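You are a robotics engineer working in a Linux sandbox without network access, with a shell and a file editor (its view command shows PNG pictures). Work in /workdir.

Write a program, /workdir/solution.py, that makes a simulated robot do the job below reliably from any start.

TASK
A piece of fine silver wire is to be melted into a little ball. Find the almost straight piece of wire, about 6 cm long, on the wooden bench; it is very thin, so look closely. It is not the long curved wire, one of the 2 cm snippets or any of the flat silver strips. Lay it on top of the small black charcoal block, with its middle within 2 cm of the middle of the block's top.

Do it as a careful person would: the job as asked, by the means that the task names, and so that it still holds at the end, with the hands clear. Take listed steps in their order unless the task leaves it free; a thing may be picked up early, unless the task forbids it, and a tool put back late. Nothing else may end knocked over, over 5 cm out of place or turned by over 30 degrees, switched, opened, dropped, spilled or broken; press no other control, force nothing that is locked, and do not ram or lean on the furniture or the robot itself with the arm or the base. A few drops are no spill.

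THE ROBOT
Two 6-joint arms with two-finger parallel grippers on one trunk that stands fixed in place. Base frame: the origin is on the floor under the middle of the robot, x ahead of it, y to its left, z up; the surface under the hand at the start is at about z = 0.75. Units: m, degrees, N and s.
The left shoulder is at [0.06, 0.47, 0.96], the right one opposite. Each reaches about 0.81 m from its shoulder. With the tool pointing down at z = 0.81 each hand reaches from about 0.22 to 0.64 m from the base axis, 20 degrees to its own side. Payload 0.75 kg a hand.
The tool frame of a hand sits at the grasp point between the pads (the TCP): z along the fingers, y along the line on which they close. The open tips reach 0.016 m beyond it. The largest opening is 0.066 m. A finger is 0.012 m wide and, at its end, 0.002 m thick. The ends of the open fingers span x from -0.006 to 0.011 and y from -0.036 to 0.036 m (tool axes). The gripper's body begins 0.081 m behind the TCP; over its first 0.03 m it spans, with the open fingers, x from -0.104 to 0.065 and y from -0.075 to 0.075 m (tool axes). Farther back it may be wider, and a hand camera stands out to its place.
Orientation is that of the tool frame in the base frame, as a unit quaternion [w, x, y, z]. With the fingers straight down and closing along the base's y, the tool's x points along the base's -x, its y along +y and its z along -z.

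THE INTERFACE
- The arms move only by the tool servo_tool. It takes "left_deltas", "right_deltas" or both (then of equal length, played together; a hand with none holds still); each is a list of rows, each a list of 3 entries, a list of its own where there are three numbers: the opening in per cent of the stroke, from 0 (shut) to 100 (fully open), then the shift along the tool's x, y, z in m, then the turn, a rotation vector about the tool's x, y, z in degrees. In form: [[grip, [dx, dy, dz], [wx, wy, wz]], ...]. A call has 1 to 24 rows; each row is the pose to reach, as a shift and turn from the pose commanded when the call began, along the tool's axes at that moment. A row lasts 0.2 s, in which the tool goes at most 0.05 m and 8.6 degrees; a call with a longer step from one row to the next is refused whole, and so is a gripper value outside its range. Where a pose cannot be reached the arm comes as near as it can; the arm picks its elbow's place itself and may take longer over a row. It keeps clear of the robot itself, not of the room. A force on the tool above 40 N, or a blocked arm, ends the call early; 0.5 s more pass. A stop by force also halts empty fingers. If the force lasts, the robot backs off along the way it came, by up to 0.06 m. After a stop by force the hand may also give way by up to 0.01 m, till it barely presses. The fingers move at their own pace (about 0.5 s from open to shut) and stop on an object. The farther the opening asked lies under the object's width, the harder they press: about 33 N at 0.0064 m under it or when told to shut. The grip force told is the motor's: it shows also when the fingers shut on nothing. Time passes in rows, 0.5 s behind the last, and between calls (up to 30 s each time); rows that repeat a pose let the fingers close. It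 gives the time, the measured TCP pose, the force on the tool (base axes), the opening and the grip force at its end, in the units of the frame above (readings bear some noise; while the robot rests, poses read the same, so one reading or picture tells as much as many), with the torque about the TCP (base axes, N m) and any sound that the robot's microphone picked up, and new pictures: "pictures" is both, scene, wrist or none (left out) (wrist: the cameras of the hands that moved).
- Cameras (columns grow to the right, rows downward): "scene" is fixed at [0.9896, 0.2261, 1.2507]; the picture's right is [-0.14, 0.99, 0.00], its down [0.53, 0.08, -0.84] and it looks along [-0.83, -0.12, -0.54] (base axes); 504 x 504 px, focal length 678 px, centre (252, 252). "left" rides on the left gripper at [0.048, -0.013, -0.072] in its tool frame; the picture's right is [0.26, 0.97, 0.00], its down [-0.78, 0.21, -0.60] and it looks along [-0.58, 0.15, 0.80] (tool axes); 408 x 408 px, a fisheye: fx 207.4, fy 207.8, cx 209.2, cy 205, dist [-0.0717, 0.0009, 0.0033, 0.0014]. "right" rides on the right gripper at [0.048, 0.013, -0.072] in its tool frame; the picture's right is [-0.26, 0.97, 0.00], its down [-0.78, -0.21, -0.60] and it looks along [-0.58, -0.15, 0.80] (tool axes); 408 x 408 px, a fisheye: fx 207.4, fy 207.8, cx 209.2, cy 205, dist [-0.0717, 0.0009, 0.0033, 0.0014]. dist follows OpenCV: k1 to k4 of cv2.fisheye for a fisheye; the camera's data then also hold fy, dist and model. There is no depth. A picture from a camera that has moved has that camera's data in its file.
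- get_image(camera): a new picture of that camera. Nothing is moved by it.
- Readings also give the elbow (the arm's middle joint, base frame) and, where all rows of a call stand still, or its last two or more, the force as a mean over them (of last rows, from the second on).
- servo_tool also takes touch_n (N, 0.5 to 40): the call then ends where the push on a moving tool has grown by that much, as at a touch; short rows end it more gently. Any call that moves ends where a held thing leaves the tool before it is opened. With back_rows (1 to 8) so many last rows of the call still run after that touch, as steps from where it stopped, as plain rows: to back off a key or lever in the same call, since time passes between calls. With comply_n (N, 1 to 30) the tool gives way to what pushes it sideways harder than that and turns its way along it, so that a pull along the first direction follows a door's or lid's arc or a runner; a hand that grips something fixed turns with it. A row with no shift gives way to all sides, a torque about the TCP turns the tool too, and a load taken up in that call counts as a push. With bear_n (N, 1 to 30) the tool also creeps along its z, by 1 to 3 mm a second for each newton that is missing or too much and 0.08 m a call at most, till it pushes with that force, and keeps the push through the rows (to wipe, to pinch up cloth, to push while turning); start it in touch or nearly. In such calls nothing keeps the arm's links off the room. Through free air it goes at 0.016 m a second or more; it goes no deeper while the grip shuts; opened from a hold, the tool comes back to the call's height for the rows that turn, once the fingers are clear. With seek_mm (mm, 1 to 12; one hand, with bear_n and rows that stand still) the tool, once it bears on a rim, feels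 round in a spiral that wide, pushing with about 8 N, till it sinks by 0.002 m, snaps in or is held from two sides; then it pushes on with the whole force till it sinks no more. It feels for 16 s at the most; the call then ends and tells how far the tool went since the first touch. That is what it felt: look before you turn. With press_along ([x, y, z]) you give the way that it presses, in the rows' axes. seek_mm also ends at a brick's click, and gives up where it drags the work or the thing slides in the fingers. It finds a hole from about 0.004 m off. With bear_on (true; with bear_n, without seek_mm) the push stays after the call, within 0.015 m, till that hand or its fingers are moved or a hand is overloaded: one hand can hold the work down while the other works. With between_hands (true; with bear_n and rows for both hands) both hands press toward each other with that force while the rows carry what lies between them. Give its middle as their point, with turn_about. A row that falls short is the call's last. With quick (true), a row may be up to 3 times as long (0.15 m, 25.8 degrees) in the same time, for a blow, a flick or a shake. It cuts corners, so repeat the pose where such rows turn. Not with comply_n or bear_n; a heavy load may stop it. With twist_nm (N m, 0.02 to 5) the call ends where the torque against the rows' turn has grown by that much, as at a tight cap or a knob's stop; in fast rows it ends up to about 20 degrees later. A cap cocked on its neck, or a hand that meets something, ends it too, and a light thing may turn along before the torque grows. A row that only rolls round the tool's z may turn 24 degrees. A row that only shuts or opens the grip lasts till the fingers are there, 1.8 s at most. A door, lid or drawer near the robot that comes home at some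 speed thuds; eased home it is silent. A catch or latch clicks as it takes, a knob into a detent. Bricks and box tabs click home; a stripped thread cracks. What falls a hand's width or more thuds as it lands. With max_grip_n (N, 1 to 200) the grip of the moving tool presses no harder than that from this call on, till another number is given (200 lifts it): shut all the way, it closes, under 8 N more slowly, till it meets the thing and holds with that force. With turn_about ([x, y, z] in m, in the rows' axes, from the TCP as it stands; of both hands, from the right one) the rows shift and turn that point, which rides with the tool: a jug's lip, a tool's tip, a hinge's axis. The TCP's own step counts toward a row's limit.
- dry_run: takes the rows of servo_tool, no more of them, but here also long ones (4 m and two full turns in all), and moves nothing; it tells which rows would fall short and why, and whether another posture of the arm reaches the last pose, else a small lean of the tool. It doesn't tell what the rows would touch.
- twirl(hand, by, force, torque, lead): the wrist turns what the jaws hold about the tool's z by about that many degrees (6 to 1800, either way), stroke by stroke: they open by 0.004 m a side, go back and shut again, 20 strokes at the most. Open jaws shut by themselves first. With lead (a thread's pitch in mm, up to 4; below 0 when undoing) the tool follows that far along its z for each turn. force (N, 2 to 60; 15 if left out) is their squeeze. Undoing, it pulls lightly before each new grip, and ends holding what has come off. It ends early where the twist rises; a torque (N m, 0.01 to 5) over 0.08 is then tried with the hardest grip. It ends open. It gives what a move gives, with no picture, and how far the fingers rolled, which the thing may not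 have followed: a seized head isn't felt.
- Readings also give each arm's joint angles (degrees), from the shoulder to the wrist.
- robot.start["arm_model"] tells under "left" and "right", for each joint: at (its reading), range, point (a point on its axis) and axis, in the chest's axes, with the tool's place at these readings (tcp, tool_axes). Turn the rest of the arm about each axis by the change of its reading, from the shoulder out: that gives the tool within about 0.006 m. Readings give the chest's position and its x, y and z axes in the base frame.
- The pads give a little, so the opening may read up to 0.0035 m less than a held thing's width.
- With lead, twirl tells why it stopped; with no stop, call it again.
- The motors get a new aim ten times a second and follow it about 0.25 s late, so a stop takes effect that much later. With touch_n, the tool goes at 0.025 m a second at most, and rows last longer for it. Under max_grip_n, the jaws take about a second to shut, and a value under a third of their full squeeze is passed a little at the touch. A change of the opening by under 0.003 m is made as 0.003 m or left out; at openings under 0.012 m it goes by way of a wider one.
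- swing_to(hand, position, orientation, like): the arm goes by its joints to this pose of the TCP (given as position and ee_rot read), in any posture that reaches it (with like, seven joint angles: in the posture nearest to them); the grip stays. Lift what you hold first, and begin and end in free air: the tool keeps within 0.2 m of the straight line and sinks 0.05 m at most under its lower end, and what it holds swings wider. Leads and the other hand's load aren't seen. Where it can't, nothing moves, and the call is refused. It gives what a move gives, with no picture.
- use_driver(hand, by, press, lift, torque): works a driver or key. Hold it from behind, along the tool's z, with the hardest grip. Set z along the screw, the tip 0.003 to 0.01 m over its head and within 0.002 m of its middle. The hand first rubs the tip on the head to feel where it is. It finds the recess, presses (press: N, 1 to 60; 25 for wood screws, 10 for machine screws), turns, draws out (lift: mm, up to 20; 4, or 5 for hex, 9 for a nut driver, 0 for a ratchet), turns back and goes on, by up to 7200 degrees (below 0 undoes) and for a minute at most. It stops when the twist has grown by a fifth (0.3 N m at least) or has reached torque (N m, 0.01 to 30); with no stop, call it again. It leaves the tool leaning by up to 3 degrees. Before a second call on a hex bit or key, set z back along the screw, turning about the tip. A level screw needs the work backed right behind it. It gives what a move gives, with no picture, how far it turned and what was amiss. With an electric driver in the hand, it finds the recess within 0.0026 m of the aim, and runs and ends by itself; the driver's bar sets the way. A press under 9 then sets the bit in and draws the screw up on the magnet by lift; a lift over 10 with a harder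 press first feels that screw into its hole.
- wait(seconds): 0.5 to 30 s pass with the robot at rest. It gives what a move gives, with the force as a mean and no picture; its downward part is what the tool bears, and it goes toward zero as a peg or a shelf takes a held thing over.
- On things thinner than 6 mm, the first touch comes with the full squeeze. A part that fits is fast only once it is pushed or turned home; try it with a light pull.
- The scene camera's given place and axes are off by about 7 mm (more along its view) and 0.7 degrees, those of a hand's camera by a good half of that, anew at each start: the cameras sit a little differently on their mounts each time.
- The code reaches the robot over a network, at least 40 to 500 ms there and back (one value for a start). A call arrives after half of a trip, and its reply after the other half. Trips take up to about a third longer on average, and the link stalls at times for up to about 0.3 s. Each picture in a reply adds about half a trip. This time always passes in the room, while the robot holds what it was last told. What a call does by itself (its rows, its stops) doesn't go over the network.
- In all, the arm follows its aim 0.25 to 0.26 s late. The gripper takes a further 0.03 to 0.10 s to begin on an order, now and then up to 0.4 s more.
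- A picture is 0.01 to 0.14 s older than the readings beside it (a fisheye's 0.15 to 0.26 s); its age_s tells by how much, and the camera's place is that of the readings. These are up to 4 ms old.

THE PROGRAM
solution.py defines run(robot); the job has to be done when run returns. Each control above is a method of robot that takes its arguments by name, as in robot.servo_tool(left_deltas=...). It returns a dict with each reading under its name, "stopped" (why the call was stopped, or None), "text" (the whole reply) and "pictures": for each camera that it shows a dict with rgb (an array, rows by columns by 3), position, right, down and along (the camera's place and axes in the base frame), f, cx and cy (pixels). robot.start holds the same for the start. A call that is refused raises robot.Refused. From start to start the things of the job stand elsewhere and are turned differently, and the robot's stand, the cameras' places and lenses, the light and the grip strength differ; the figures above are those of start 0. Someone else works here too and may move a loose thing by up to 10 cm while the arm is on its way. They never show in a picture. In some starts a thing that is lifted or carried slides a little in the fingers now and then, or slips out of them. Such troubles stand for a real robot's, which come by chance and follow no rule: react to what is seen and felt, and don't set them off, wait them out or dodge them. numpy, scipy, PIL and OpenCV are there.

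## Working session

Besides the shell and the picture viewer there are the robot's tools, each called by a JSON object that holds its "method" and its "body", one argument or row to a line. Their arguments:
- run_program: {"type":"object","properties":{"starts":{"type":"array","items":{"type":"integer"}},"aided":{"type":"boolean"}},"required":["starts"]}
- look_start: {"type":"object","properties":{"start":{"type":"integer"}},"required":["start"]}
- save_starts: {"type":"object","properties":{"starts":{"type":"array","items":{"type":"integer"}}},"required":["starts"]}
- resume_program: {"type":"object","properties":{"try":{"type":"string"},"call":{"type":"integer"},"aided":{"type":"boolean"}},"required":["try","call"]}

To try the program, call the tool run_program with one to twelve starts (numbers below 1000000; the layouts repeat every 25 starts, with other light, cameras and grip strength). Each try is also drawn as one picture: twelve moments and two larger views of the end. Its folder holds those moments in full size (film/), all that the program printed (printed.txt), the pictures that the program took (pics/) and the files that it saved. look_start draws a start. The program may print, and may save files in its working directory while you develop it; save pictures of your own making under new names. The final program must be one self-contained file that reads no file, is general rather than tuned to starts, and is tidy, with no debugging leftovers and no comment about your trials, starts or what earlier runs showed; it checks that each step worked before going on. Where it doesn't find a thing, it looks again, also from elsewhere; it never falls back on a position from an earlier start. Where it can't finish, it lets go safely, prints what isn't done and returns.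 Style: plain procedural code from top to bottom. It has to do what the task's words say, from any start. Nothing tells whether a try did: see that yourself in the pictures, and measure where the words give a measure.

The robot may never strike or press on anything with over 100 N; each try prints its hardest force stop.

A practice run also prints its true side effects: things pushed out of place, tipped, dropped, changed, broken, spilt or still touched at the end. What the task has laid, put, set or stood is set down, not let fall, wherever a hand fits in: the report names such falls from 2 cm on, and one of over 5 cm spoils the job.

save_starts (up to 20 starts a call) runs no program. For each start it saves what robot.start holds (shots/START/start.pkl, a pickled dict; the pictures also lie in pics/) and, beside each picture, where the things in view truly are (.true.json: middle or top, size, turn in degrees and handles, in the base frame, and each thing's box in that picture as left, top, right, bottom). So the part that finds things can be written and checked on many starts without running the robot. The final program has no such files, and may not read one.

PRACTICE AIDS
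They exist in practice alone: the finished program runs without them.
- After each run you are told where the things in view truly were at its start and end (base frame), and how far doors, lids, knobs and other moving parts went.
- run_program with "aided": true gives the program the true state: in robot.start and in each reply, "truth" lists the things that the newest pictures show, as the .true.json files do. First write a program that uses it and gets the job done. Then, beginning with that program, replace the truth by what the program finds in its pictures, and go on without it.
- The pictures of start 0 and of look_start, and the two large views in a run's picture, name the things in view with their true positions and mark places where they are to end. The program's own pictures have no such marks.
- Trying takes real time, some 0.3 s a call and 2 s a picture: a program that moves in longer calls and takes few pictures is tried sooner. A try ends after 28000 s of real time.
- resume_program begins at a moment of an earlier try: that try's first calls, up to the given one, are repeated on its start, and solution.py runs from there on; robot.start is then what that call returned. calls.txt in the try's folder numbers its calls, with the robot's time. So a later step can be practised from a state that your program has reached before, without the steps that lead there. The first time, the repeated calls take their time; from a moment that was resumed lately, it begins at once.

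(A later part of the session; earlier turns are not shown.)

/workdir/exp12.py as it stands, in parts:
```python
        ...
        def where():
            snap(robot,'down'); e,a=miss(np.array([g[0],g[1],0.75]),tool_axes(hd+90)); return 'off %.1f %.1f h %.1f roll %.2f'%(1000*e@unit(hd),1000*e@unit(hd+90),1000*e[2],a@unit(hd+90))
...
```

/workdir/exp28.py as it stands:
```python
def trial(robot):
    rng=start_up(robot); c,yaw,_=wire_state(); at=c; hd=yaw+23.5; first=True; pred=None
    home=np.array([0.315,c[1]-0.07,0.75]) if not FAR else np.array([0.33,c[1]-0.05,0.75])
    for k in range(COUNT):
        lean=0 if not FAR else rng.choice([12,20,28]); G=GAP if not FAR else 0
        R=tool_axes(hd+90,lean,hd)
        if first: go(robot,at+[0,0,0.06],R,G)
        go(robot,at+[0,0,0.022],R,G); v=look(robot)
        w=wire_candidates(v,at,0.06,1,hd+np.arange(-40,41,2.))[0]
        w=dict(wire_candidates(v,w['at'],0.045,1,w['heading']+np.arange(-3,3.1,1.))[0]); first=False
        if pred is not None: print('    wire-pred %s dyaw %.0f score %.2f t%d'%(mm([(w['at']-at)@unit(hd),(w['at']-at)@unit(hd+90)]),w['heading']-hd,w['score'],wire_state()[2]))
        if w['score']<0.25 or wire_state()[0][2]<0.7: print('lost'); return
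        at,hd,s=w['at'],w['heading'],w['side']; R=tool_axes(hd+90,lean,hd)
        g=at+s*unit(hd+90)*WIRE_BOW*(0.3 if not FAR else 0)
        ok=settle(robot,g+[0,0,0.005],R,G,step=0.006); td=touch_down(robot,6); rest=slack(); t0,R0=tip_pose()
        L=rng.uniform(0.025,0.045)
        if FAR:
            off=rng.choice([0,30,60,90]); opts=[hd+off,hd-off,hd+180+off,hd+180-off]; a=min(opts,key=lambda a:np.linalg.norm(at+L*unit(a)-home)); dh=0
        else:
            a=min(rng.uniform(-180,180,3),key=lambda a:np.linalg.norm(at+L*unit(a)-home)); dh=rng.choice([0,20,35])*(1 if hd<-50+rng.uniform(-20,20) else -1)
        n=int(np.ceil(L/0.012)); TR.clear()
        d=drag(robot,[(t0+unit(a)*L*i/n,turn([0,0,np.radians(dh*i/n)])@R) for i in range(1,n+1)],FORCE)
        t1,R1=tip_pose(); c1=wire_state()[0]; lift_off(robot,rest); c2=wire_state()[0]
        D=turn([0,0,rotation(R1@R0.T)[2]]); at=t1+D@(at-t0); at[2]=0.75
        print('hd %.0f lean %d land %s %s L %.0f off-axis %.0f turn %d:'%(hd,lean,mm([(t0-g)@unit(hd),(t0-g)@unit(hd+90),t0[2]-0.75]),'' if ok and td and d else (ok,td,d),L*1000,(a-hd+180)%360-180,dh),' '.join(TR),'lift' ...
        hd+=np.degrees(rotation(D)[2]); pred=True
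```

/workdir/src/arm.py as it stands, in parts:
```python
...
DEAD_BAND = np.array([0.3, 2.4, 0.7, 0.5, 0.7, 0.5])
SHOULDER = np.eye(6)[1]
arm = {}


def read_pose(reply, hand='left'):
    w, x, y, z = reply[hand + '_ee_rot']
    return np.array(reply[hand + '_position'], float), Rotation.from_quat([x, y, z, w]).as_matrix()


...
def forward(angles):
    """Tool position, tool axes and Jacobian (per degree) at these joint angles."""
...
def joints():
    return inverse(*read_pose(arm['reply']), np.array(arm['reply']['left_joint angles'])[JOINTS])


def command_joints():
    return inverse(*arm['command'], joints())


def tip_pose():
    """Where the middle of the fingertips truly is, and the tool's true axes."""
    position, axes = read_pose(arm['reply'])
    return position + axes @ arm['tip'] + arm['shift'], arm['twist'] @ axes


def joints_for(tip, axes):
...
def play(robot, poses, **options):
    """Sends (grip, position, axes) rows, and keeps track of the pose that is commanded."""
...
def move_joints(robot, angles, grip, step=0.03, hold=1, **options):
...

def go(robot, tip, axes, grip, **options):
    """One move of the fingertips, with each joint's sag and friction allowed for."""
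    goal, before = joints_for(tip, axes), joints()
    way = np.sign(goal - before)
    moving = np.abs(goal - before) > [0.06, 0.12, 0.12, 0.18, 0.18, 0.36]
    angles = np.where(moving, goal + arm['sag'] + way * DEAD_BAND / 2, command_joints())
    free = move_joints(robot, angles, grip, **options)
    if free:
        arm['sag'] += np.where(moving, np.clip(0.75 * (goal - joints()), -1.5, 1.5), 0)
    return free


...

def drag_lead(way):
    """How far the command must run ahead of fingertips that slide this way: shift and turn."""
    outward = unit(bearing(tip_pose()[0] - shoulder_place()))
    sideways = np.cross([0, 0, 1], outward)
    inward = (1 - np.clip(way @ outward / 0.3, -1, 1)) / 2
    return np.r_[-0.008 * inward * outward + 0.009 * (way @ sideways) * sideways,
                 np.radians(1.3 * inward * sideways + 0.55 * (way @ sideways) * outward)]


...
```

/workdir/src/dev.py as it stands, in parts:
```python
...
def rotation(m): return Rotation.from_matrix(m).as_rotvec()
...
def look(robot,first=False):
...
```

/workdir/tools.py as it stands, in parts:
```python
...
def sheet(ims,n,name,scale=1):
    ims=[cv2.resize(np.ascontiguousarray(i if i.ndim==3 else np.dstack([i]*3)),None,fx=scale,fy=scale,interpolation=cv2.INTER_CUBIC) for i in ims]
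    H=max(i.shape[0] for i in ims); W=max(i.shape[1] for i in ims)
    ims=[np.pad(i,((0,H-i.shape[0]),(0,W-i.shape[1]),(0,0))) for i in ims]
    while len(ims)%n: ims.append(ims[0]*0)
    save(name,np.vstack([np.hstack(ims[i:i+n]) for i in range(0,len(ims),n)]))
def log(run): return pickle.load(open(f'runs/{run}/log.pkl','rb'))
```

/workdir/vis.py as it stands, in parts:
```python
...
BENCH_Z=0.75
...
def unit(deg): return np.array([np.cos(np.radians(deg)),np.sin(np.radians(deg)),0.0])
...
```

{"method": "run_program", "body": {
  "starts": [7,32],
  "aided": true
}}

```text
start 7: the program ran to its end; ended at 259 s after 163 calls; force stops 0; side effects: none; picture: runs/037_start7/film.png
truly, at the start (base frame, m): short silver wire middle [0.337, 0.201, 0.75], turned -90.0 degrees; charcoal block middle [0.495, 0.158, 0.76], turned 25.0 degrees; soldering block middle [0.409, 0.556, 0.786], turned -69.0 degrees; third hand jaw middle [0.58, 0.439, 0.826], turned to -0.0 degrees (shut 0.0, open 10.0); long silver offcut middle [0.38, 0.331, 0.75], turned -90.0 degrees; short silver offcut middle [0.394, 0.328, 0.75], turned -90.0 degrees; brass tweezers arm middle [0.439, 0.327, 0.755], turned to -0.0 degrees (shut 0.0, open 4.0); brass tweezers middle [0.44, 0.321, 0.755], turned 46.0 degrees; soldering board middle [0.451, 0.565, 0.771], turned -90.0 degrees; third hand arm middle [0.59, 0.401, 0.818], turned to 0.0 degrees (shut -25.0, open 50.0); silver bezel strip middle [0.328, 0.304, 0.751], turned -90.0 degrees; wire rack middle [0.443, 0.576, 0.757], turned -90.0 degrees; first silver bezel strip bend middle [0.336, 0.286, 0.75], turned to 0.0 degrees (shut 0.0, open 80.0); soldering pick middle [0.434, 0.277, 0.754], turned 43.0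 degrees; third hand swivel middle [0.61, 0.371, 0.818], turned to 0.0 degrees (shut -80.0, open 80.0); second silver bezel strip bend middle [0.345, 0.27, 0.75], turned to 0.0 degrees (shut 0.0, open 80.0)
truly, at the end (base frame, m): short silver wire middle [0.27, 0.141, 0.75], turned -18.0 degrees; charcoal block middle [0.495, 0.158, 0.76], turned 25.0 degrees; third long silver wire bend middle [0.394, 0.1, 0.75], turned to -0.0 degrees (shut 0.0, open 80.0); fourth silver bezel strip bend middle [0.358, 0.241, 0.752], turned to 0.0 degrees (shut 0.0, open 80.0); third silver bezel strip bend middle [0.352, 0.254, 0.751], turned to 0.0 degrees (shut 0.0, open 80.0); second silver bezel strip bend middle [0.345, 0.27, 0.75], turned to 0.0 degrees (shut 0.0, open 80.0); first silver bezel strip bend middle [0.336, 0.286, 0.75], turned to 0.0 degrees (shut 0.0, open 80.0); silver bezel strip middle [0.328, 0.304, 0.751], turned -90.0 degrees; thin silver offcut middle [0.447, 0.186, 0.75], turned -90.0 degrees; soldering pick middle [0.434, 0.277, 0.754], turned 43.0 degrees; silver star plate middle [0.47, 0.215, 0.75], turned -90.0 degrees; silver star plate middle [0.464, 0.243, 0.75], turned -90.0 degrees; long silver offcut middle [0.38, 0.331, 0.75], turned -90.0 degrees; short silver offcut middle [0.394, 0.328, 0.75], turned -90.0 degrees; brass tweezers middle [0.44, 0.321, 0.755], turned 46.0 degrees; brass tweezers arm middle [0.439, 0.327, 0.755], turned to -0.0 degrees (shut 0.0, open 4.0)
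truly, parts that move: third hand jaw turns from 0 (shut) to 10 (open) degrees: -0 at the start, -0 to -0 on the way, -0 at the end; brass tweezers arm turns from 0 (shut) to 4 (open) degrees: -0 at the start, -0 to -0 on the way, -0 at the end; third hand arm turns from -25 (shut) to 50 (open) degrees: 0 at the start, 0 to 0 on the way, 0 at the end; first silver bezel strip bend turns from 0 (shut) to 80 (open) degrees: 0 at the start, 0 to 0 on the way, 0 at the end; third hand swivel turns from -80 (shut) to 80 (open) degrees: 0 at the start, 0 to 0 on the way, 0 at the end; second silver bezel strip bend turns from 0 (shut) to 80 (open) degrees: 0 at the start, 0 to 0 on the way, 0 at the end; torch igniter button slides from 0 (shut) to 5 (open) mm: -0 at the start, -0 to -0 on the way, -0 at the end; torch gas knob turns from 0 (shut) to 120 (open) degrees: 0 at the start, 0 to 0 on the way, 0 at the end

start 32: the program ran to its end; ended at 281 s after 159 calls; force stops 0; side effects: none; picture: runs/037_start32/film.png
truly, at the start (base frame, m): charcoal block middle [0.495, 0.158, 0.76], turned 25.0 degrees; soldering block middle [0.409, 0.556, 0.786], turned -69.0 degrees; long silver offcut middle [0.38, 0.331, 0.75], turned -90.0 degrees; third hand jaw middle [0.58, 0.439, 0.826], turned to -0.0 degrees (shut 0.0, open 10.0); brass tweezers arm middle [0.439, 0.327, 0.755], turned to -0.0 degrees (shut 0.0, open 4.0); soldering board middle [0.451, 0.565, 0.771], turned -90.0 degrees; brass tweezers middle [0.44, 0.321, 0.755], turned 46.0 degrees; silver bezel strip middle [0.328, 0.304, 0.751], turned -90.0 degrees; third hand arm middle [0.59, 0.401, 0.818], turned to 0.0 degrees (shut -25.0, open 50.0); first silver bezel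 strip bend middle [0.336, 0.286, 0.75], turned to 0.0 degrees (shut 0.0, open 80.0); wire rack middle [0.443, 0.576, 0.757], turned -90.0 degrees; second silver bezel strip bend middle [0.345, 0.27, 0.75], turned to 0.0 degrees (shut 0.0, open 80.0); soldering pick middle [0.434, 0.277, 0.754], turned 43.0 degrees; clear pot middle [0.332, 0.643, 0.789], turned -90.0 degrees; third silver bezel strip bend middle [0.352, 0.254, 0.751], turned to 0.0 degrees (shut 0.0, open 80.0); third hand swivel middle [0.61, 0.371, 0.818], turned to 0.0 degrees (shut -80.0, open 80.0)
truly, at the end (base frame, m): short silver wire middle [0.304, 0.11, 0.75], turned -92.0 degrees; charcoal block middle [0.495, 0.158, 0.76], turned 25.0 degrees; soldering pick middle [0.434, 0.277, 0.754], turned 43.0 degrees; silver star plate middle [0.47, 0.215, 0.75], turned -90.0 degrees; silver star plate middle [0.464, 0.243, 0.75], turned -90.0 degrees; long silver offcut middle [0.38, 0.331, 0.75], turned -90.0 degrees; brass tweezers middle [0.44, 0.321, 0.755], turned 46.0 degrees; silver star plate middle [0.487, 0.276, 0.75], turned -90.0 degrees; brass tweezers arm middle [0.439, 0.327, 0.755], turned to -0.0 degrees (shut 0.0, open 4.0); narrow silver ring middle [0.515, -0.08, 0.756], turned -90.0 degrees; butane blowtorch middle [0.585, 0.041, 0.821], turned -90.0 degrees; blackened silver ring middle [0.51, -0.112, 0.757], turned -90.0 degrees; torch igniter button middle [0.585, 0.025, 0.897], slid to -0.0 (shut 0.0, open 0.005); torch gas knob middle [0.585, 0.0, 0.875], turned to 0.0 degrees (shut 0.0, open 120.0); wide silver ring middle [0.56, -0.08, 0.76], turned -90.0 degrees; steel bench block middle [0.35, -0.2, 0.76], turned -86.0 degrees
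truly, parts that move: third hand jaw turns from 0 (shut) to 10 (open) degrees: -0 at the start, -0 to -0 on the way, -0 at the end; brass tweezers arm turns from 0 (shut) to 4 (open) degrees: -0 at the start, -0 to -0 on the way, -0 at the end; third hand arm turns from -25 (shut) to 50 (open) degrees: 0 at the start, 0 to 0 on the way, 0 at the end; first silver bezel strip bend turns from 0 (shut) to 80 (open) degrees: 0 at the start, 0 to 0 on the way, 0 at the end; second silver bezel strip bend turns from 0 (shut) to 80 (open) degrees: 0 at the start, 0 to 0 on the way, 0 at the end; third silver bezel strip bend turns from 0 (shut) to 80 (open) degrees: 0 at the start, 0 to 0 on the way, 0 at the end; third hand swivel turns from -80 (shut) to 80 (open) degrees: 0 at the start, 0 to 0 on the way, 0 at the end; torch igniter button slides from 0 (shut) to 5 (open) mm: -0 at the start, -0 to -0 on the way, -0 at the end
```

```bash
cd /workdir; for s in 7 32; do echo == $s; cat runs/037_start$s/notes.txt; done
```

```text
== 7
hd -66 lean 0 land [0, 0, 2]  L 40 off-axis -53 turn 35: -3,-2/0.1/t179 -1,1/-0.3/t179 -1,0/0.1/t179 0,0/0.1/t179 lift [0, 0] up 15
    wire-pred [3, 3] dyaw -9 score 0.74 t180
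hd -41 lean 0 land [8, -2, 8]  L 45 off-axis -113 turn -35: 0,3/-0.1/t180 0,1/-0.4/t180 2,0/-0.2/t180 4,-1/0.1/t180 lift [0, 0] up 10
    wire-pred [-5, 39] dyaw 31 score 0.47 t180
hd -44 lean 0 land [2, 0, 1]  L 36 off-axis 31 turn 35: 2,1/0.4/t180 0,0/-0.0/t179 1,1/0.1/t178 0,0/0.2/t180 lift [1, 0] up 14
    wire-pred [-9, -2] dyaw 5 score 0.78 t180
hd -4 lean 0 land [1, -2, 1]  L 25 off-axis 99 turn 0: 0,-3/0.1/t59 0,0/0.0/t3 0,1/-0.0/t3 lift [0, 0] up 10
    wire-pred [0, -4] dyaw 1 score 0.90 t0
hd -4 lean 0 land [-1, 1, 1]  L 38 off-axis -126 turn 0: -1,0/-0.1/t5 -2,0/-0.2/t5 1,0/0.2/t4 -3,0/-0.0/t4 lift [0, 0] up 12
    wire-pred [4, 1] dyaw 1 score 0.88 t0
hd -3 lean 0 land [3, -3, 0]  L 35 off-axis -74 turn -35: 1,3/-0.4/t10 1,1/-0.7/t11 1,0/-0.7/t10 lift [0, -1] up 12
    wire-pred [3, -1] dyaw 0 score 0.92 t0
hd -38 lean 0 land [3, 0, 1]  L 42 off-axis -65 turn 0: -1,-3/0.4/t2 0,-1/0.4/t3 2,2/-0.3/t8 0,-1/0.0/t5 lift [0, -1] up 13
    wire-pred [1, 0] dyaw 1 score 0.90 t0
hd -37 lean 0 land [12, -6, 2]  L 25 off-axis 137 turn 0: -2,3/-0.1/t1 -1,-4/0.3/t1 2,-3/0.4/t0 lift [1, -1] up 11
    wire-pred [5, -2] dyaw 1 score 0.92 t0
hd -36 lean 0 land [3, -1, 1]  L 26 off-axis 115 turn 0: 1,-1/-0.1/t1 1,-5/0.4/t0 1,-1/0.4/t0 lift [1, -1] up 9
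    wire-pred [7, -3] dyaw -1 score 0.88 t0
hd -37 lean 0 land [9, -3, 1]  L 40 off-axis 150 turn 35: 2,-3/1.0/t0 1,-2/0.5/t1 1,-2/0.1/t2 0,0/0.1/t2 lift [2, -2] up 11
    wire-pred [5, -4] dyaw -3 score 0.76 t0
hd -5 lean 0 land [2, -2, 1]  L 28 off-axis -119 turn -35: 0,-3/-0.2/t5 -1,0/-0.5/t9 0,0/-0.2/t7 lift [0, -1] up 13
    wire-pred [1, 0] dyaw 6 score 0.86 t0
hd -34 lean 0 land [3, -1, 1]  L 37 off-axis 163 turn -20: 2,-4/0.6/t1 2,-4/0.4/t3 1,-1/0.5/t2 2,-2/0.2/t5 lift [1, -1] up 9
    wire-pred [4, -1] dyaw -1 score 0.87 t0
hd -55 lean 0 land [3, 0, 1]  L 32 off-axis -65 turn 35: -3,0/0.0/t179 -2,1/-0.1/t179 -1,1/0.2/t179 lift [-1, 1] up 14
    wire-pred [3, 3] dyaw -3 score 0.60 t180
hd -23 lean 0 land [2, 0, 1]  L 35 off-axis 122 turn -20: 1,-3/0.5/t175 0,-2/0.0/t172 1,-1/0.1/t173 lift [0, 0] up 10
== 32
hd -66 lean 0 land [0, 2, 0]  L 31 off-axis -25 turn -20: -3,1/0.1/t2 -2,2/0.2/t1 -1,0/-0.1/t0 lift [0, 0] up 13
    wire-pred [-7, 4] dyaw 8 score 0.41 t0
hd -77 lean 0 land [0, 1, 0]  L 34 off-axis -80 turn 0: 0,0/0.2/t2 0,-1/0.0/t3 0,0/0.0/t3 lift [0, -1] up 11
    wire-pred [3, 7] dyaw -1 score 0.46 t0
hd -78 lean 0 land [0, 1, 0]  L 40 off-axis -74 turn 35: -2,-1/-0.4/t2 1,0/-0.1/t1 0,0/-0.0/t2 1,0/-0.0/t2 lift [0, 0] up 10
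    wire-pred [5, 4] dyaw -6 score 0.54 t0
hd -49 lean 0 land [3, 0, 0]  L 40 off-axis -103 turn 0: -2,-1/0.0/t0 7,3/0.1/t0 3,1/0.2/t0 4,1/0.1/t0 lift [0, 0] up 10
    wire-pred [-5, 35] dyaw -6 score 0.34 t0
hd -56 lean 0 land [8, 0, 6]  L 27 off-axis -30 turn 0: -4,1/0.1/t104 -2,4/-0.4/t180 2,2/-0.4/t180 lift [0, 0] up 15
    wire-pred [-15, 10] dyaw 3 score 0.40 t180
hd -52 lean 0 land [9, -2, 7]  L 39 off-axis -6 turn -35: -2,2/-0.0/t180 -1,1/0.1/t180 1,1/-0.3/t180 -1,0/0.4/t176 lift [0, 0] up 14
    wire-pred [-4, -2] dyaw 17 score 0.83 t180
hd -70 lean 0 land [1, 1, -1]  L 33 off-axis -111 turn 35: 1,0/0.2/t180 0,-1/0.1/t179 0,-1/0.1/t177 lift [0, -1] up 9
    wire-pred [9, 5] dyaw -20 score 0.66 t180
hd -55 lean 0 land [7, -1, 6]  L 36 off-axis 10 turn 0: -2,3/0.2/t178 -1,1/0.1/t178 0,0/0.1/t178 lift [1, 0] up 12
    wire-pred [-6, -2] dyaw 2 score 0.77 t180
hd -53 lean 0 land [1, 1, 1]  L 37 off-axis 41 turn 20: -2,2/-0.0/t176 -1,2/-0.4/t176 -4,1/-0.6/t180 -3,-1/-0.3/t180 lift [0, 0] up 15
    wire-pred [-23, -7] dyaw -15 score 0.73 t180
hd -47 lean 0 land [9, -1, 0]  L 42 off-axis -158 turn -35: -2,3/-0.6/t180 3,-1/-0.4/t180 1,-2/0.5/t178 0,-1/-0.0/t180 lift [0, 0] up 9
    wire-pred [6, 3] dyaw 14 score 0.63 t180
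hd -68 lean 0 land [10, 0, 0]  L 40 off-axis 146 turn 35: 0,0/0.2/t179 2,-1/-0.1/t62 -1,-4/0.2/t64 -2,-3/0.2/t0 lift [0, 0] up 9
    wire-pred [15, -24] dyaw -27 score 0.74 t0
hd -59 lean 0 land [1, 0, 0]  L 33 off-axis 87 turn -35: 3,3/-0.2/t0 0,-1/0.4/t0 1,0/0.4/t0 lift [1, 0] up 11
    wire-pred [7, -1] dyaw 15 score 0.77 t0
hd -79 lean 0 land [3, 1, 0]  L 32 off-axis -80 turn 35: -1,-2/-0.1/t4 1,-2/-0.0/t109 4,1/0.3/t180 lift [0, 0] up 7
    wire-pred [5, 15] dyaw -14 score 0.44 t180
hd -59 lean 0 land [0, 0, 0]  L 26 off-axis 122 turn -20: 2,1/0.1/t62 -3,-5/0.4/t65 -5,-4/0.2/t60 lift [2, 0] up 9
```

```bash
cd /workdir; cat > tmp/g4.py <<'E'
import sys; sys.path.insert(0,'.')
from tools import *
ims=[]
for run in ('037_start7','037_start32'):
    L=log(run); P=[r['pictures']['left']['rgb'] for r in L[1:] if 'left' in r.get('pictures',{})]
    ims+=[p[20:260,40:380] for p in P[1:7]]
sheet(ims,4,'tmp/a.png',1.3)
E
python3 tmp/g4.py
```

```text
(no output)
```

View /workdir/tmp/a.png

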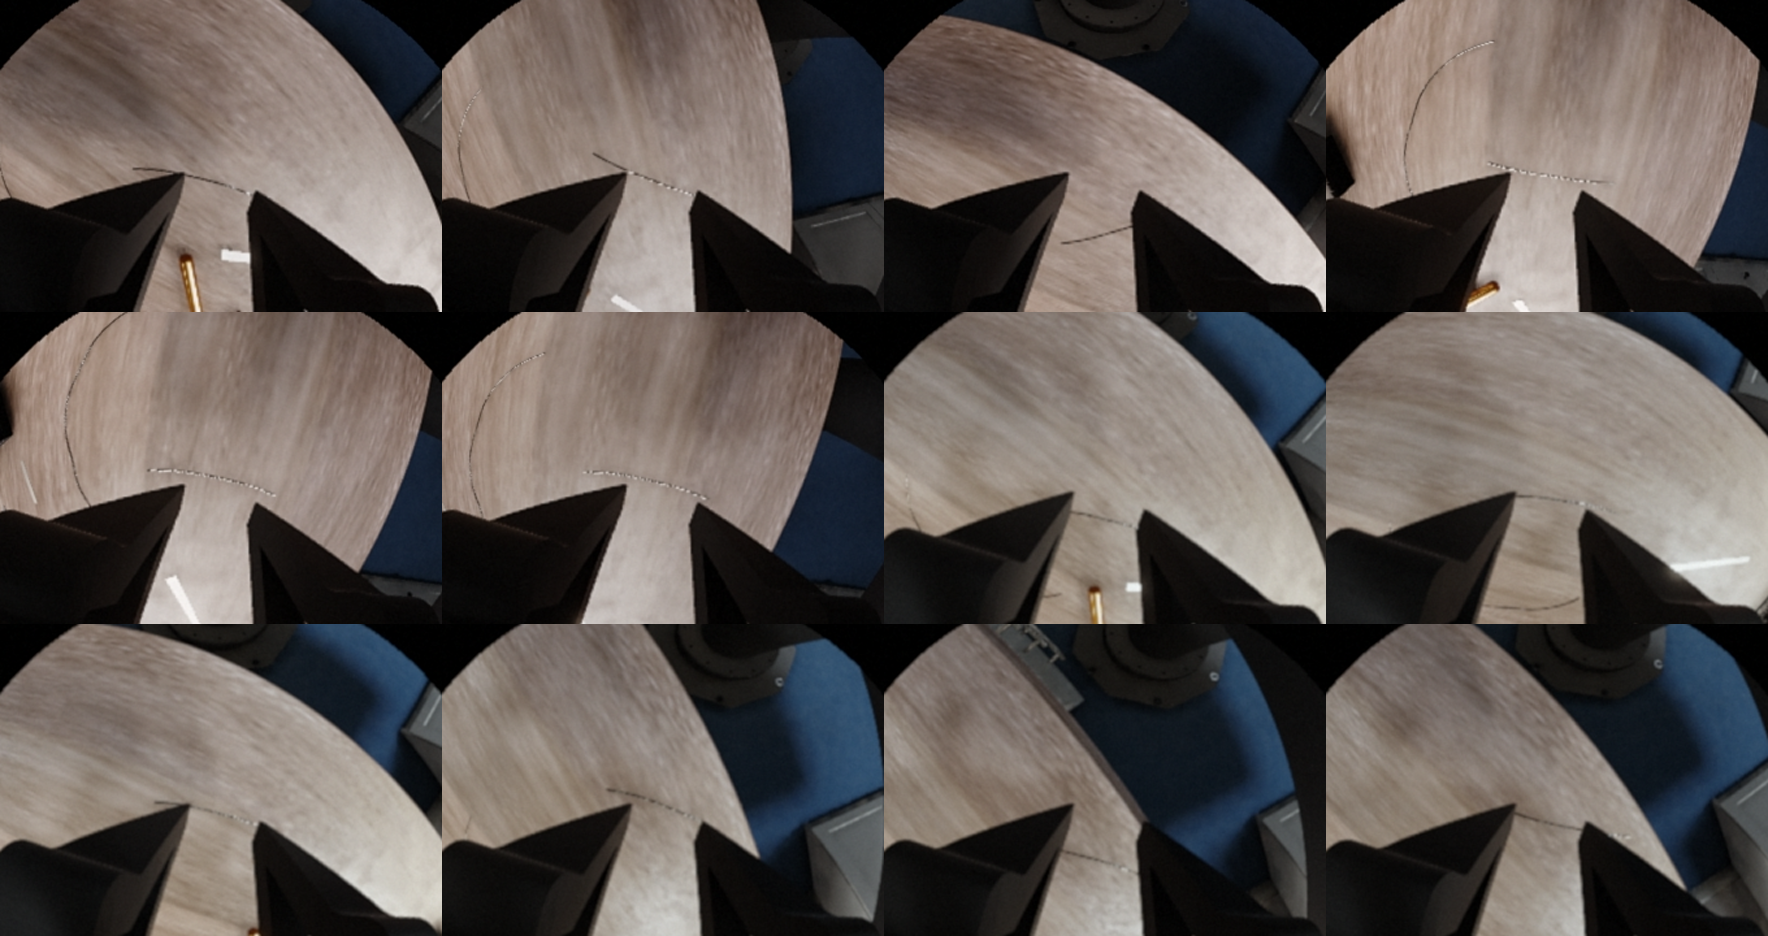

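```bash
cd /workdir; python3 - <<'E'
s=open('src/arm.py').read()
a=s.index('def go(robot'); b=s.index('def drag_lead')
s=s[:a]+'''def steer(robot, goal, grip, **options):
    """One move to these joint angles, with each joint's sag and friction allowed for."""
    before = joints()
    way = np.sign(goal - before)
    moving = np.abs(goal - before) > [0.06, 0.12, 0.12, 0.18, 0.18, 0.36]
    angles = np.where(moving, goal + arm['sag'] + way * DEAD_BAND / 2, command_joints())
    free = move_joints(robot, angles, grip, **options)
    if free:
        arm['sag'] += np.where(moving, np.clip(0.75 * (goal - joints()), -1.5, 1.5), 0)
    return free


def go(robot, tip, axes, grip, **options):
    return steer(robot, joints_for(tip, axes), grip, **options)


def settle(robot, goal, grip, within=0.0012, **options):
    """Repeats the move till the fingertips are there."""
    position, axes, _ = forward(goal)
    for _ in range(6):
        if not steer(robot, goal, grip, **options):
            return False
        at, turned = read_pose(arm['reply'])
        miss = np.abs((at - position) * [1, 1, 0.6]).max()
        if miss < within and np.abs(rotation(turned @ axes.T)).max() < 8 * within:
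            return True
    return miss < 3 * within


def pressing(force):
    return dict(bear_n=force, press_along=list(arm['command'][1].T @ [0, 0, -1.0]))


def touch_down(robot, tip, axes, grip):
    """Lands the fingertips there: the last millimetres by the shoulder alone, which keeps them from drifting."""
    goal = joints_for(tip, axes)
    if not settle(robot, goal - 0.7 * SHOULDER, grip, step=0.008):
        return False
    angles = command_joints()
    angles[1] = goal[1] + arm['sag'][1] + DEAD_BAND[1] / 2 + 0.8
    if not move_joints(robot, angles, grip, step=0.005):
        return False
    return play(robot, [(grip,) + arm['command']] * 4, **pressing(PRESS)) and tip_pose()[0][2] < BENCH_Z + 0.005


'''+s[b:]
s=s.replace("SHOULDER = np.eye(6)[1]\n","SHOULDER = np.eye(6)[1]\nPRESS = 6\n")
open('src/arm.py','w').write(s)
s=open('exp28.py').read()
s=s.replace("go(robot,at+[0,0,0.022],R,G); v=look(robot)","go(robot,at+[0,0,0.022]+0.018*unit(hd+90),R,G); v=look(robot)")
s=s.replace("ok=settle(robot,g+[0,0,0.005],R,G,step=0.006); td=touch_down(robot,6);","g[2]=0.751; ok=td=touch_down(robot,g,R,G);")
open('exp28.py','w').write(s)
E
cat > cases.py <<'E'
SEED=0; COUNT=14; GAP=52; FORCE=6
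E
sed -i 's/^    home=/    FAR=c[1]<0.1; home=/' exp28.py
cat vis.py src/arm.py src/dev.py cases.py exp28.py > solution.py
```

```text
(no output)
```

{"method": "run_program", "body": {
  "starts": [7,57,3,53],
  "aided": true
}}

```text
start 7: the program ran to its end; ended at 272 s after 177 calls; force stops 0; side effects: none; picture: runs/038_start7/film.png
truly, at the start (base frame, m): short silver wire middle [0.337, 0.201, 0.75], turned -90.0 degrees; charcoal block middle [0.495, 0.158, 0.76], turned 25.0 degrees; soldering block middle [0.409, 0.556, 0.786], turned -69.0 degrees; third hand jaw middle [0.58, 0.439, 0.826], turned to -0.0 degrees (shut 0.0, open 10.0); long silver offcut middle [0.38, 0.331, 0.75], turned -90.0 degrees; short silver offcut middle [0.394, 0.328, 0.75], turned -90.0 degrees; brass tweezers arm middle [0.439, 0.327, 0.755], turned to -0.0 degrees (shut 0.0, open 4.0); brass tweezers middle [0.44, 0.321, 0.755], turned 46.0 degrees; soldering board middle [0.451, 0.565, 0.771], turned -90.0 degrees; third hand arm middle [0.59, 0.401, 0.818], turned to 0.0 degrees (shut -25.0, open 50.0); silver bezel strip middle [0.328, 0.304, 0.751], turned -90.0 degrees; wire rack middle [0.443, 0.576, 0.757], turned -90.0 degrees; first silver bezel strip bend middle [0.336, 0.286, 0.75], turned to 0.0 degrees (shut 0.0, open 80.0); soldering pick middle [0.434, 0.277, 0.754], turned 43.0 degrees; third hand swivel middle [0.61, 0.371, 0.818], turned to 0.0 degrees (shut -80.0, open 80.0); second silver bezel strip bend middle [0.345, 0.27, 0.75], turned to 0.0 degrees (shut 0.0, open 80.0)
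truly, at the end (base frame, m): short silver wire middle [0.34, 0.127, 0.75], turned -89.0 degrees; charcoal block middle [0.495, 0.158, 0.76], turned 25.0 degrees; fourth silver bezel strip bend middle [0.358, 0.241, 0.752], turned to 0.0 degrees (shut 0.0, open 80.0); thin silver offcut middle [0.447, 0.186, 0.75], turned -90.0 degrees; third silver bezel strip bend middle [0.352, 0.254, 0.751], turned to 0.0 degrees (shut 0.0, open 80.0); second silver bezel strip bend middle [0.345, 0.27, 0.75], turned to 0.0 degrees (shut 0.0, open 80.0); silver star plate middle [0.47, 0.215, 0.75], turned -90.0 degrees; soldering pick middle [0.434, 0.277, 0.754], turned 43.0 degrees; first silver bezel strip bend middle [0.336, 0.286, 0.75], turned to 0.0 degrees (shut 0.0, open 80.0); silver star plate middle [0.464, 0.243, 0.75], turned -90.0 degrees; silver bezel strip middle [0.328, 0.304, 0.751], turned -90.0 degrees; brass tweezers middle [0.44, 0.321, 0.755], turned 46.0 degrees; silver star plate middle [0.487, 0.276, 0.75], turned -90.0 degrees; short silver offcut middle [0.394, 0.328, 0.75], turned -90.0 degrees; long silver offcut middle [0.38, 0.331, 0.75], turned -90.0 degrees; brass tweezers arm middle [0.439, 0.327, 0.755], turned to -0.0 degrees (shut 0.0, open 4.0)
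truly, parts that move: third hand jaw turns from 0 (shut) to 10 (open) degrees: -0 at the start, -0 to -0 on the way, -0 at the end; brass tweezers arm turns from 0 (shut) to 4 (open) degrees: -0 at the start, -0 to -0 on the way, -0 at the end; third hand arm turns from -25 (shut) to 50 (open) degrees: 0 at the start, 0 to 0 on the way, 0 at the end; first silver bezel strip bend turns from 0 (shut) to 80 (open) degrees: 0 at the start, 0 to 0 on the way, 0 at the end; third hand swivel turns from -80 (shut) to 80 (open) degrees: 0 at the start, 0 to 0 on the way, 0 at the end; second silver bezel strip bend turns from 0 (shut) to 80 (open) degrees: 0 at the start, 0 to 0 on the way, 0 at the end; torch igniter button slides from 0 (shut) to 5 (open) mm: -0 at the start, -0 to -0 on the way, -0 at the end; torch gas knob turns from 0 (shut) to 120 (open) degrees: 0 at the start, 0 to 0 on the way, 0 at the end

start 57: the program ran to its end; ended at 339 s after 186 calls; force stops 0; side effects: none; picture: runs/038_start57/film.png
truly, at the start (base frame, m): short silver wire middle [0.337, 0.201, 0.75], turned -90.0 degrees; charcoal block middle [0.495, 0.158, 0.76], turned 25.0 degrees; torch igniter button middle [0.585, 0.025, 0.897], slid to -0.0 (shut 0.0, open 0.005); torch gas knob middle [0.585, 0.0, 0.875], turned to 0.0 degrees (shut 0.0, open 120.0); narrow silver ring middle [0.515, -0.08, 0.756], turned -90.0 degrees; steel bench block middle [0.35, -0.2, 0.76], turned -86.0 degrees; blackened silver ring middle [0.51, -0.112, 0.757], turned -90.0 degrees; butane blowtorch middle [0.585, 0.041, 0.821], turned -90.0 degrees; long silver offcut middle [0.38, 0.331, 0.75], turned -90.0 degrees; short silver offcut middle [0.394, 0.328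, 0.75], turned -90.0 degrees; silver bezel strip middle [0.328, 0.304, 0.751], turned -90.0 degrees; soldering block middle [0.408, 0.556, 0.786], turned -69.0 degrees; brass tweezers arm middle [0.439, 0.327, 0.755], turned to -0.0 degrees (shut 0.0, open 4.0); first silver bezel strip bend middle [0.336, 0.286, 0.75], turned to 0.0 degrees (shut 0.0, open 80.0); brass tweezers middle [0.44, 0.321, 0.755], turned 46.0 degrees; wide silver ring middle [0.56, -0.08, 0.76], turned -90.0 degrees
truly, at the end (base frame, m): short silver wire middle [0.301, 0.163, 0.75], turned -79.0 degrees; charcoal block middle [0.495, 0.158, 0.76], turned 25.0 degrees; fourth silver bezel strip bend middle [0.358, 0.241, 0.752], turned to 0.0 degrees (shut 0.0, open 80.0); third silver bezel strip bend middle [0.352, 0.254, 0.751], turned to 0.0 degrees (shut 0.0, open 80.0); third long silver wire bend middle [0.394, 0.1, 0.75], turned to -0.0 degrees (shut 0.0, open 80.0); second silver bezel strip bend middle [0.345, 0.27, 0.75], turned to 0.0 degrees (shut 0.0, open 80.0); first silver bezel strip bend middle [0.336, 0.286, 0.75], turned to 0.0 degrees (shut 0.0, open 80.0); thin silver offcut middle [0.447, 0.186, 0.75], turned -90.0 degrees; silver bezel strip middle [0.328, 0.304, 0.751], turned -90.0 degrees; soldering pick middle [0.434, 0.277, 0.754], turned 43.0 degrees; silver star plate middle [0.47, 0.215, 0.75], turned -90.0 degrees; silver star plate middle [0.464, 0.244, 0.75], turned -90.0 degrees; long silver offcut middle [0.38, 0.331, 0.75], turned -90.0 degrees; short silver offcut middle [0.394, 0.328, 0.75], turned -90.0 degrees; brass tweezers middle [0.44, 0.321, 0.755], turned 46.0 degrees; brass tweezers arm middle [0.439, 0.327, 0.755], turned to -0.0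 degrees (shut 0.0, open 4.0)
truly, parts that move: torch igniter button slides from 0 (shut) to 5 (open) mm: -0 at the start, -0 to -0 on the way, -0 at the end; torch gas knob turns from 0 (shut) to 120 (open) degrees: 0 at the start, 0 to 0 on the way, 0 at the end; brass tweezers arm turns from 0 (shut) to 4 (open) degrees: -0 at the start, -0 to -0 on the way, -0 at the end; first silver bezel strip bend turns from 0 (shut) to 80 (open) degrees: 0 at the start, 0 to 0 on the way, 0 at the end; second silver bezel strip bend turns from 0 (shut) to 80 (open) degrees: 0 at the start, 0 to 0 on the way, 0 at the end; third silver bezel strip bend turns from 0 (shut) to 80 (open) degrees: 0 at the start, 0 to 0 on the way, 0 at the end; third hand jaw turns from 0 (shut) to 10 (open) degrees: -0 at the start, -0 to -0 on the way, -0 at the end; fourth silver bezel strip bend turns from 0 (shut) to 80 (open) degrees: 0 at the start, 0 to 0 on the way, 0 at the end

start 3: the program ran to its end; ended at 296 s after 173 calls; force stops 0; side effects: none; picture: runs/038_start3/film.png
truly, at the start (base frame, m): short silver wire middle [0.345, -0.005, 0.75], turned -90.0 degrees; charcoal block middle [0.613, 0.098, 0.76], turned 179.0 degrees; silver bezel strip middle [0.328, 0.204, 0.751], turned -90.0 degrees; long silver offcut middle [0.38, 0.231, 0.75], turned -90.0 degrees; first silver bezel strip bend middle [0.336, 0.186, 0.75], turned to 0.0 degrees (shut 0.0, open 80.0); short silver offcut middle [0.394, 0.228, 0.75], turned -90.0 degrees; second silver bezel strip bend middle [0.345, 0.17, 0.75], turned to 0.0 degrees (shut 0.0, open 80.0); brass tweezers middle [0.44, 0.221, 0.755], turned 46.0 degrees; third silver bezel strip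 bend middle [0.352, 0.154, 0.751], turned to 0.0 degrees (shut 0.0, open 80.0); brass tweezers arm middle [0.439, 0.227, 0.755], turned to -0.0 degrees (shut 0.0, open 4.0); fourth silver bezel strip bend middle [0.358, 0.141, 0.752], turned to 0.0 degrees (shut 0.0, open 80.0); soldering pick middle [0.434, 0.177, 0.754], turned 43.0 degrees; silver star plate middle [0.464, 0.143, 0.75], turned -90.0 degrees; silver star plate middle [0.487, 0.176, 0.75], turned -90.0 degrees; torch igniter button middle [0.585, -0.075, 0.897], slid to -0.0 (shut 0.0, open 0.005); torch gas knob middle [0.585, -0.1, 0.875], turned to 0.0 degrees (shut 0.0, open 120.0)
truly, at the end (base frame, m): charcoal block middle [0.613, 0.098, 0.76], turned 179.0 degrees; fourth silver bezel strip bend middle [0.358, 0.141, 0.752], turned to 0.0 degrees (shut 0.0, open 80.0); third silver bezel strip bend middle [0.352, 0.154, 0.751], turned to 0.0 degrees (shut 0.0, open 80.0); narrow silver ring middle [0.515, -0.18, 0.756], turned -90.0 degrees; silver star plate middle [0.47, 0.115, 0.75], turned -90.0 degrees; second silver bezel strip bend middle [0.345, 0.17, 0.75], turned to 0.0 degrees (shut 0.0, open 80.0); blackened silver ring middle [0.51, -0.212, 0.757], turned -90.0 degrees; soldering pick middle [0.434, 0.177, 0.754], turned 43.0 degrees; silver star plate middle [0.464, 0.143, 0.75], turned -90.0 degrees; steel bench block middle [0.35, -0.3, 0.76], turned -86.0 degrees; butane blowtorch middle [0.585, -0.059, 0.821], turned -90.0 degrees; wide silver ring middle [0.56, -0.18, 0.76], turned -90.0 degrees; felt tray middle [0.54, -0.23, 0.756], turned -90.0 degrees; torch gas knob middle [0.585, -0.1, 0.875], turned to 0.0 degrees (shut 0.0, open 120.0); torch igniter button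 middle [0.585, -0.075, 0.897], slid to -0.0 (shut 0.0, open 0.005); silver sheet middle [0.514, -0.27, 0.754], turned -84.0 degrees
truly, parts that move: first silver bezel strip bend turns from 0 (shut) to 80 (open) degrees: 0 at the start, 0 to 0 on the way, 0 at the end; second silver bezel strip bend turns from 0 (shut) to 80 (open) degrees: 0 at the start, 0 to 0 on the way, 0 at the end; third silver bezel strip bend turns from 0 (shut) to 80 (open) degrees: 0 at the start, 0 to 0 on the way, 0 at the end; brass tweezers arm turns from 0 (shut) to 4 (open) degrees: -0 at the start, -0 to -0 on the way, -0 at the end; fourth silver bezel strip bend turns from 0 (shut) to 80 (open) degrees: 0 at the start, 0 to 0 on the way, 0 at the end; torch igniter button slides from 0 (shut) to 5 (open) mm: -0 at the start, -0 to -0 on the way, -0 at the end; torch gas knob turns from 0 (shut) to 120 (open) degrees: 0 at the start, 0 to 0 on the way, 0 at the end; third hand jaw turns from 0 (shut) to 10 (open) degrees: -0 at the start, -0 to -0 on the way, -0 at the end

start 53: the program ran to its end; ended at 290 s after 181 calls; force stops 0; side effects: none; picture: runs/038_start53/film.png
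truly, at the start (base frame, m): charcoal block middle [0.613, 0.098, 0.76], turned 179.0 degrees; first silver bezel strip bend middle [0.336, 0.186, 0.75], turned to 0.0 degrees (shut 0.0, open 80.0); second silver bezel strip bend middle [0.345, 0.17, 0.75], turned to 0.0 degrees (shut 0.0, open 80.0); third silver bezel strip bend middle [0.352, 0.154, 0.751], turned to 0.0 degrees (shut 0.0, open 80.0); silver bezel strip middle [0.328, 0.204, 0.751], turned -90.0 degrees; fourth silver bezel strip bend middle [0.358, 0.141, 0.752], turned to 0.0 degrees (shut 0.0, open 80.0); long silver offcut middle [0.38, 0.231, 0.75], turned -90.0 degrees; soldering pick middle [0.434, 0.177, 0.754], turned 43.0 degrees; short silver offcut middle [0.394, 0.228, 0.75], turned -90.0 degrees; brass tweezers middle [0.44, 0.221, 0.755], turned 46.0 degrees; brass tweezers arm middle [0.439, 0.227, 0.755], turned to -0.0 degrees (shut 0.0, open 4.0); silver star plate middle [0.464, 0.143, 0.75], turned -90.0 degrees; thin silver offcut middle [0.447, 0.086, 0.75], turned -90.0 degrees; torch igniter button middle [0.585, -0.075, 0.897], slid to -0.0 (shut 0.0, open 0.005); silver star plate middle [0.47, 0.115, 0.75], turned -90.0 degrees; silver star plate middle [0.487, 0.176, 0.75], turned -90.0 degrees
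truly, at the end (base frame, m): short silver wire middle [0.306, -0.079, 0.75], turned -51.0 degrees; charcoal block middle [0.613, 0.098, 0.76], turned 179.0 degrees; thin silver offcut middle [0.447, 0.086, 0.75], turned -90.0 degrees; fourth silver bezel strip bend middle [0.358, 0.141, 0.752], turned to 0.0 degrees (shut 0.0, open 80.0); narrow silver ring middle [0.515, -0.18, 0.756], turned -90.0 degrees; third silver bezel strip bend middle [0.352, 0.154, 0.751], turned to 0.0 degrees (shut 0.0, open 80.0); steel bench block middle [0.35, -0.3, 0.76], turned -86.0 degrees; blackened silver ring middle [0.51, -0.212, 0.757], turned -90.0 degrees; second silver bezel strip bend middle [0.345, 0.17, 0.75], turned to 0.0 degrees (shut 0.0, open 80.0); silver star plate middle [0.47, 0.115, 0.75], turned -90.0 degrees; soldering pick middle [0.434, 0.177, 0.754], turned 43.0 degrees; first silver bezel strip bend middle [0.336, 0.186, 0.75], turned to 0.0 degrees (shut 0.0, open 80.0); silver star plate middle [0.464, 0.143, 0.75], turned -90.0 degrees; wide silver ring middle [0.56, -0.18, 0.76], turned -90.0 degrees; butane blowtorch middle [0.585, -0.059, 0.821], turned -90.0 degrees; silver bezel strip middle [0.328, 0.204, 0.751], turned -90.0 degrees
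truly, parts that move: first silver bezel strip bend turns from 0 (shut) to 80 (open) degrees: 0 at the start, 0 to 0 on the way, 0 at the end; second silver bezel strip bend turns from 0 (shut) to 80 (open) degrees: 0 at the start, 0 to 0 on the way, 0 at the end; third silver bezel strip bend turns from 0 (shut) to 80 (open) degrees: 0 at the start, 0 to 0 on the way, 0 at the end; fourth silver bezel strip bend turns from 0 (shut) to 80 (open) degrees: 0 at the start, 0 to 0 on the way, 0 at the end; brass tweezers arm turns from 0 (shut) to 4 (open) degrees: -0 at the start, -0 to -0 on the way, -0 at the end; torch igniter button slides from 0 (shut) to 5 (open) mm: -0 at the start, -0 to -0 on the way, -0 at the end; third hand jaw turns from 0 (shut) to 10 (open) degrees: -0 at the start, -0 to -0 on the way, -0 at the end; torch gas knob turns from 0 (shut) to 120 (open) degrees: 0 at the start, 0 to 0 on the way, 0 at the end
```

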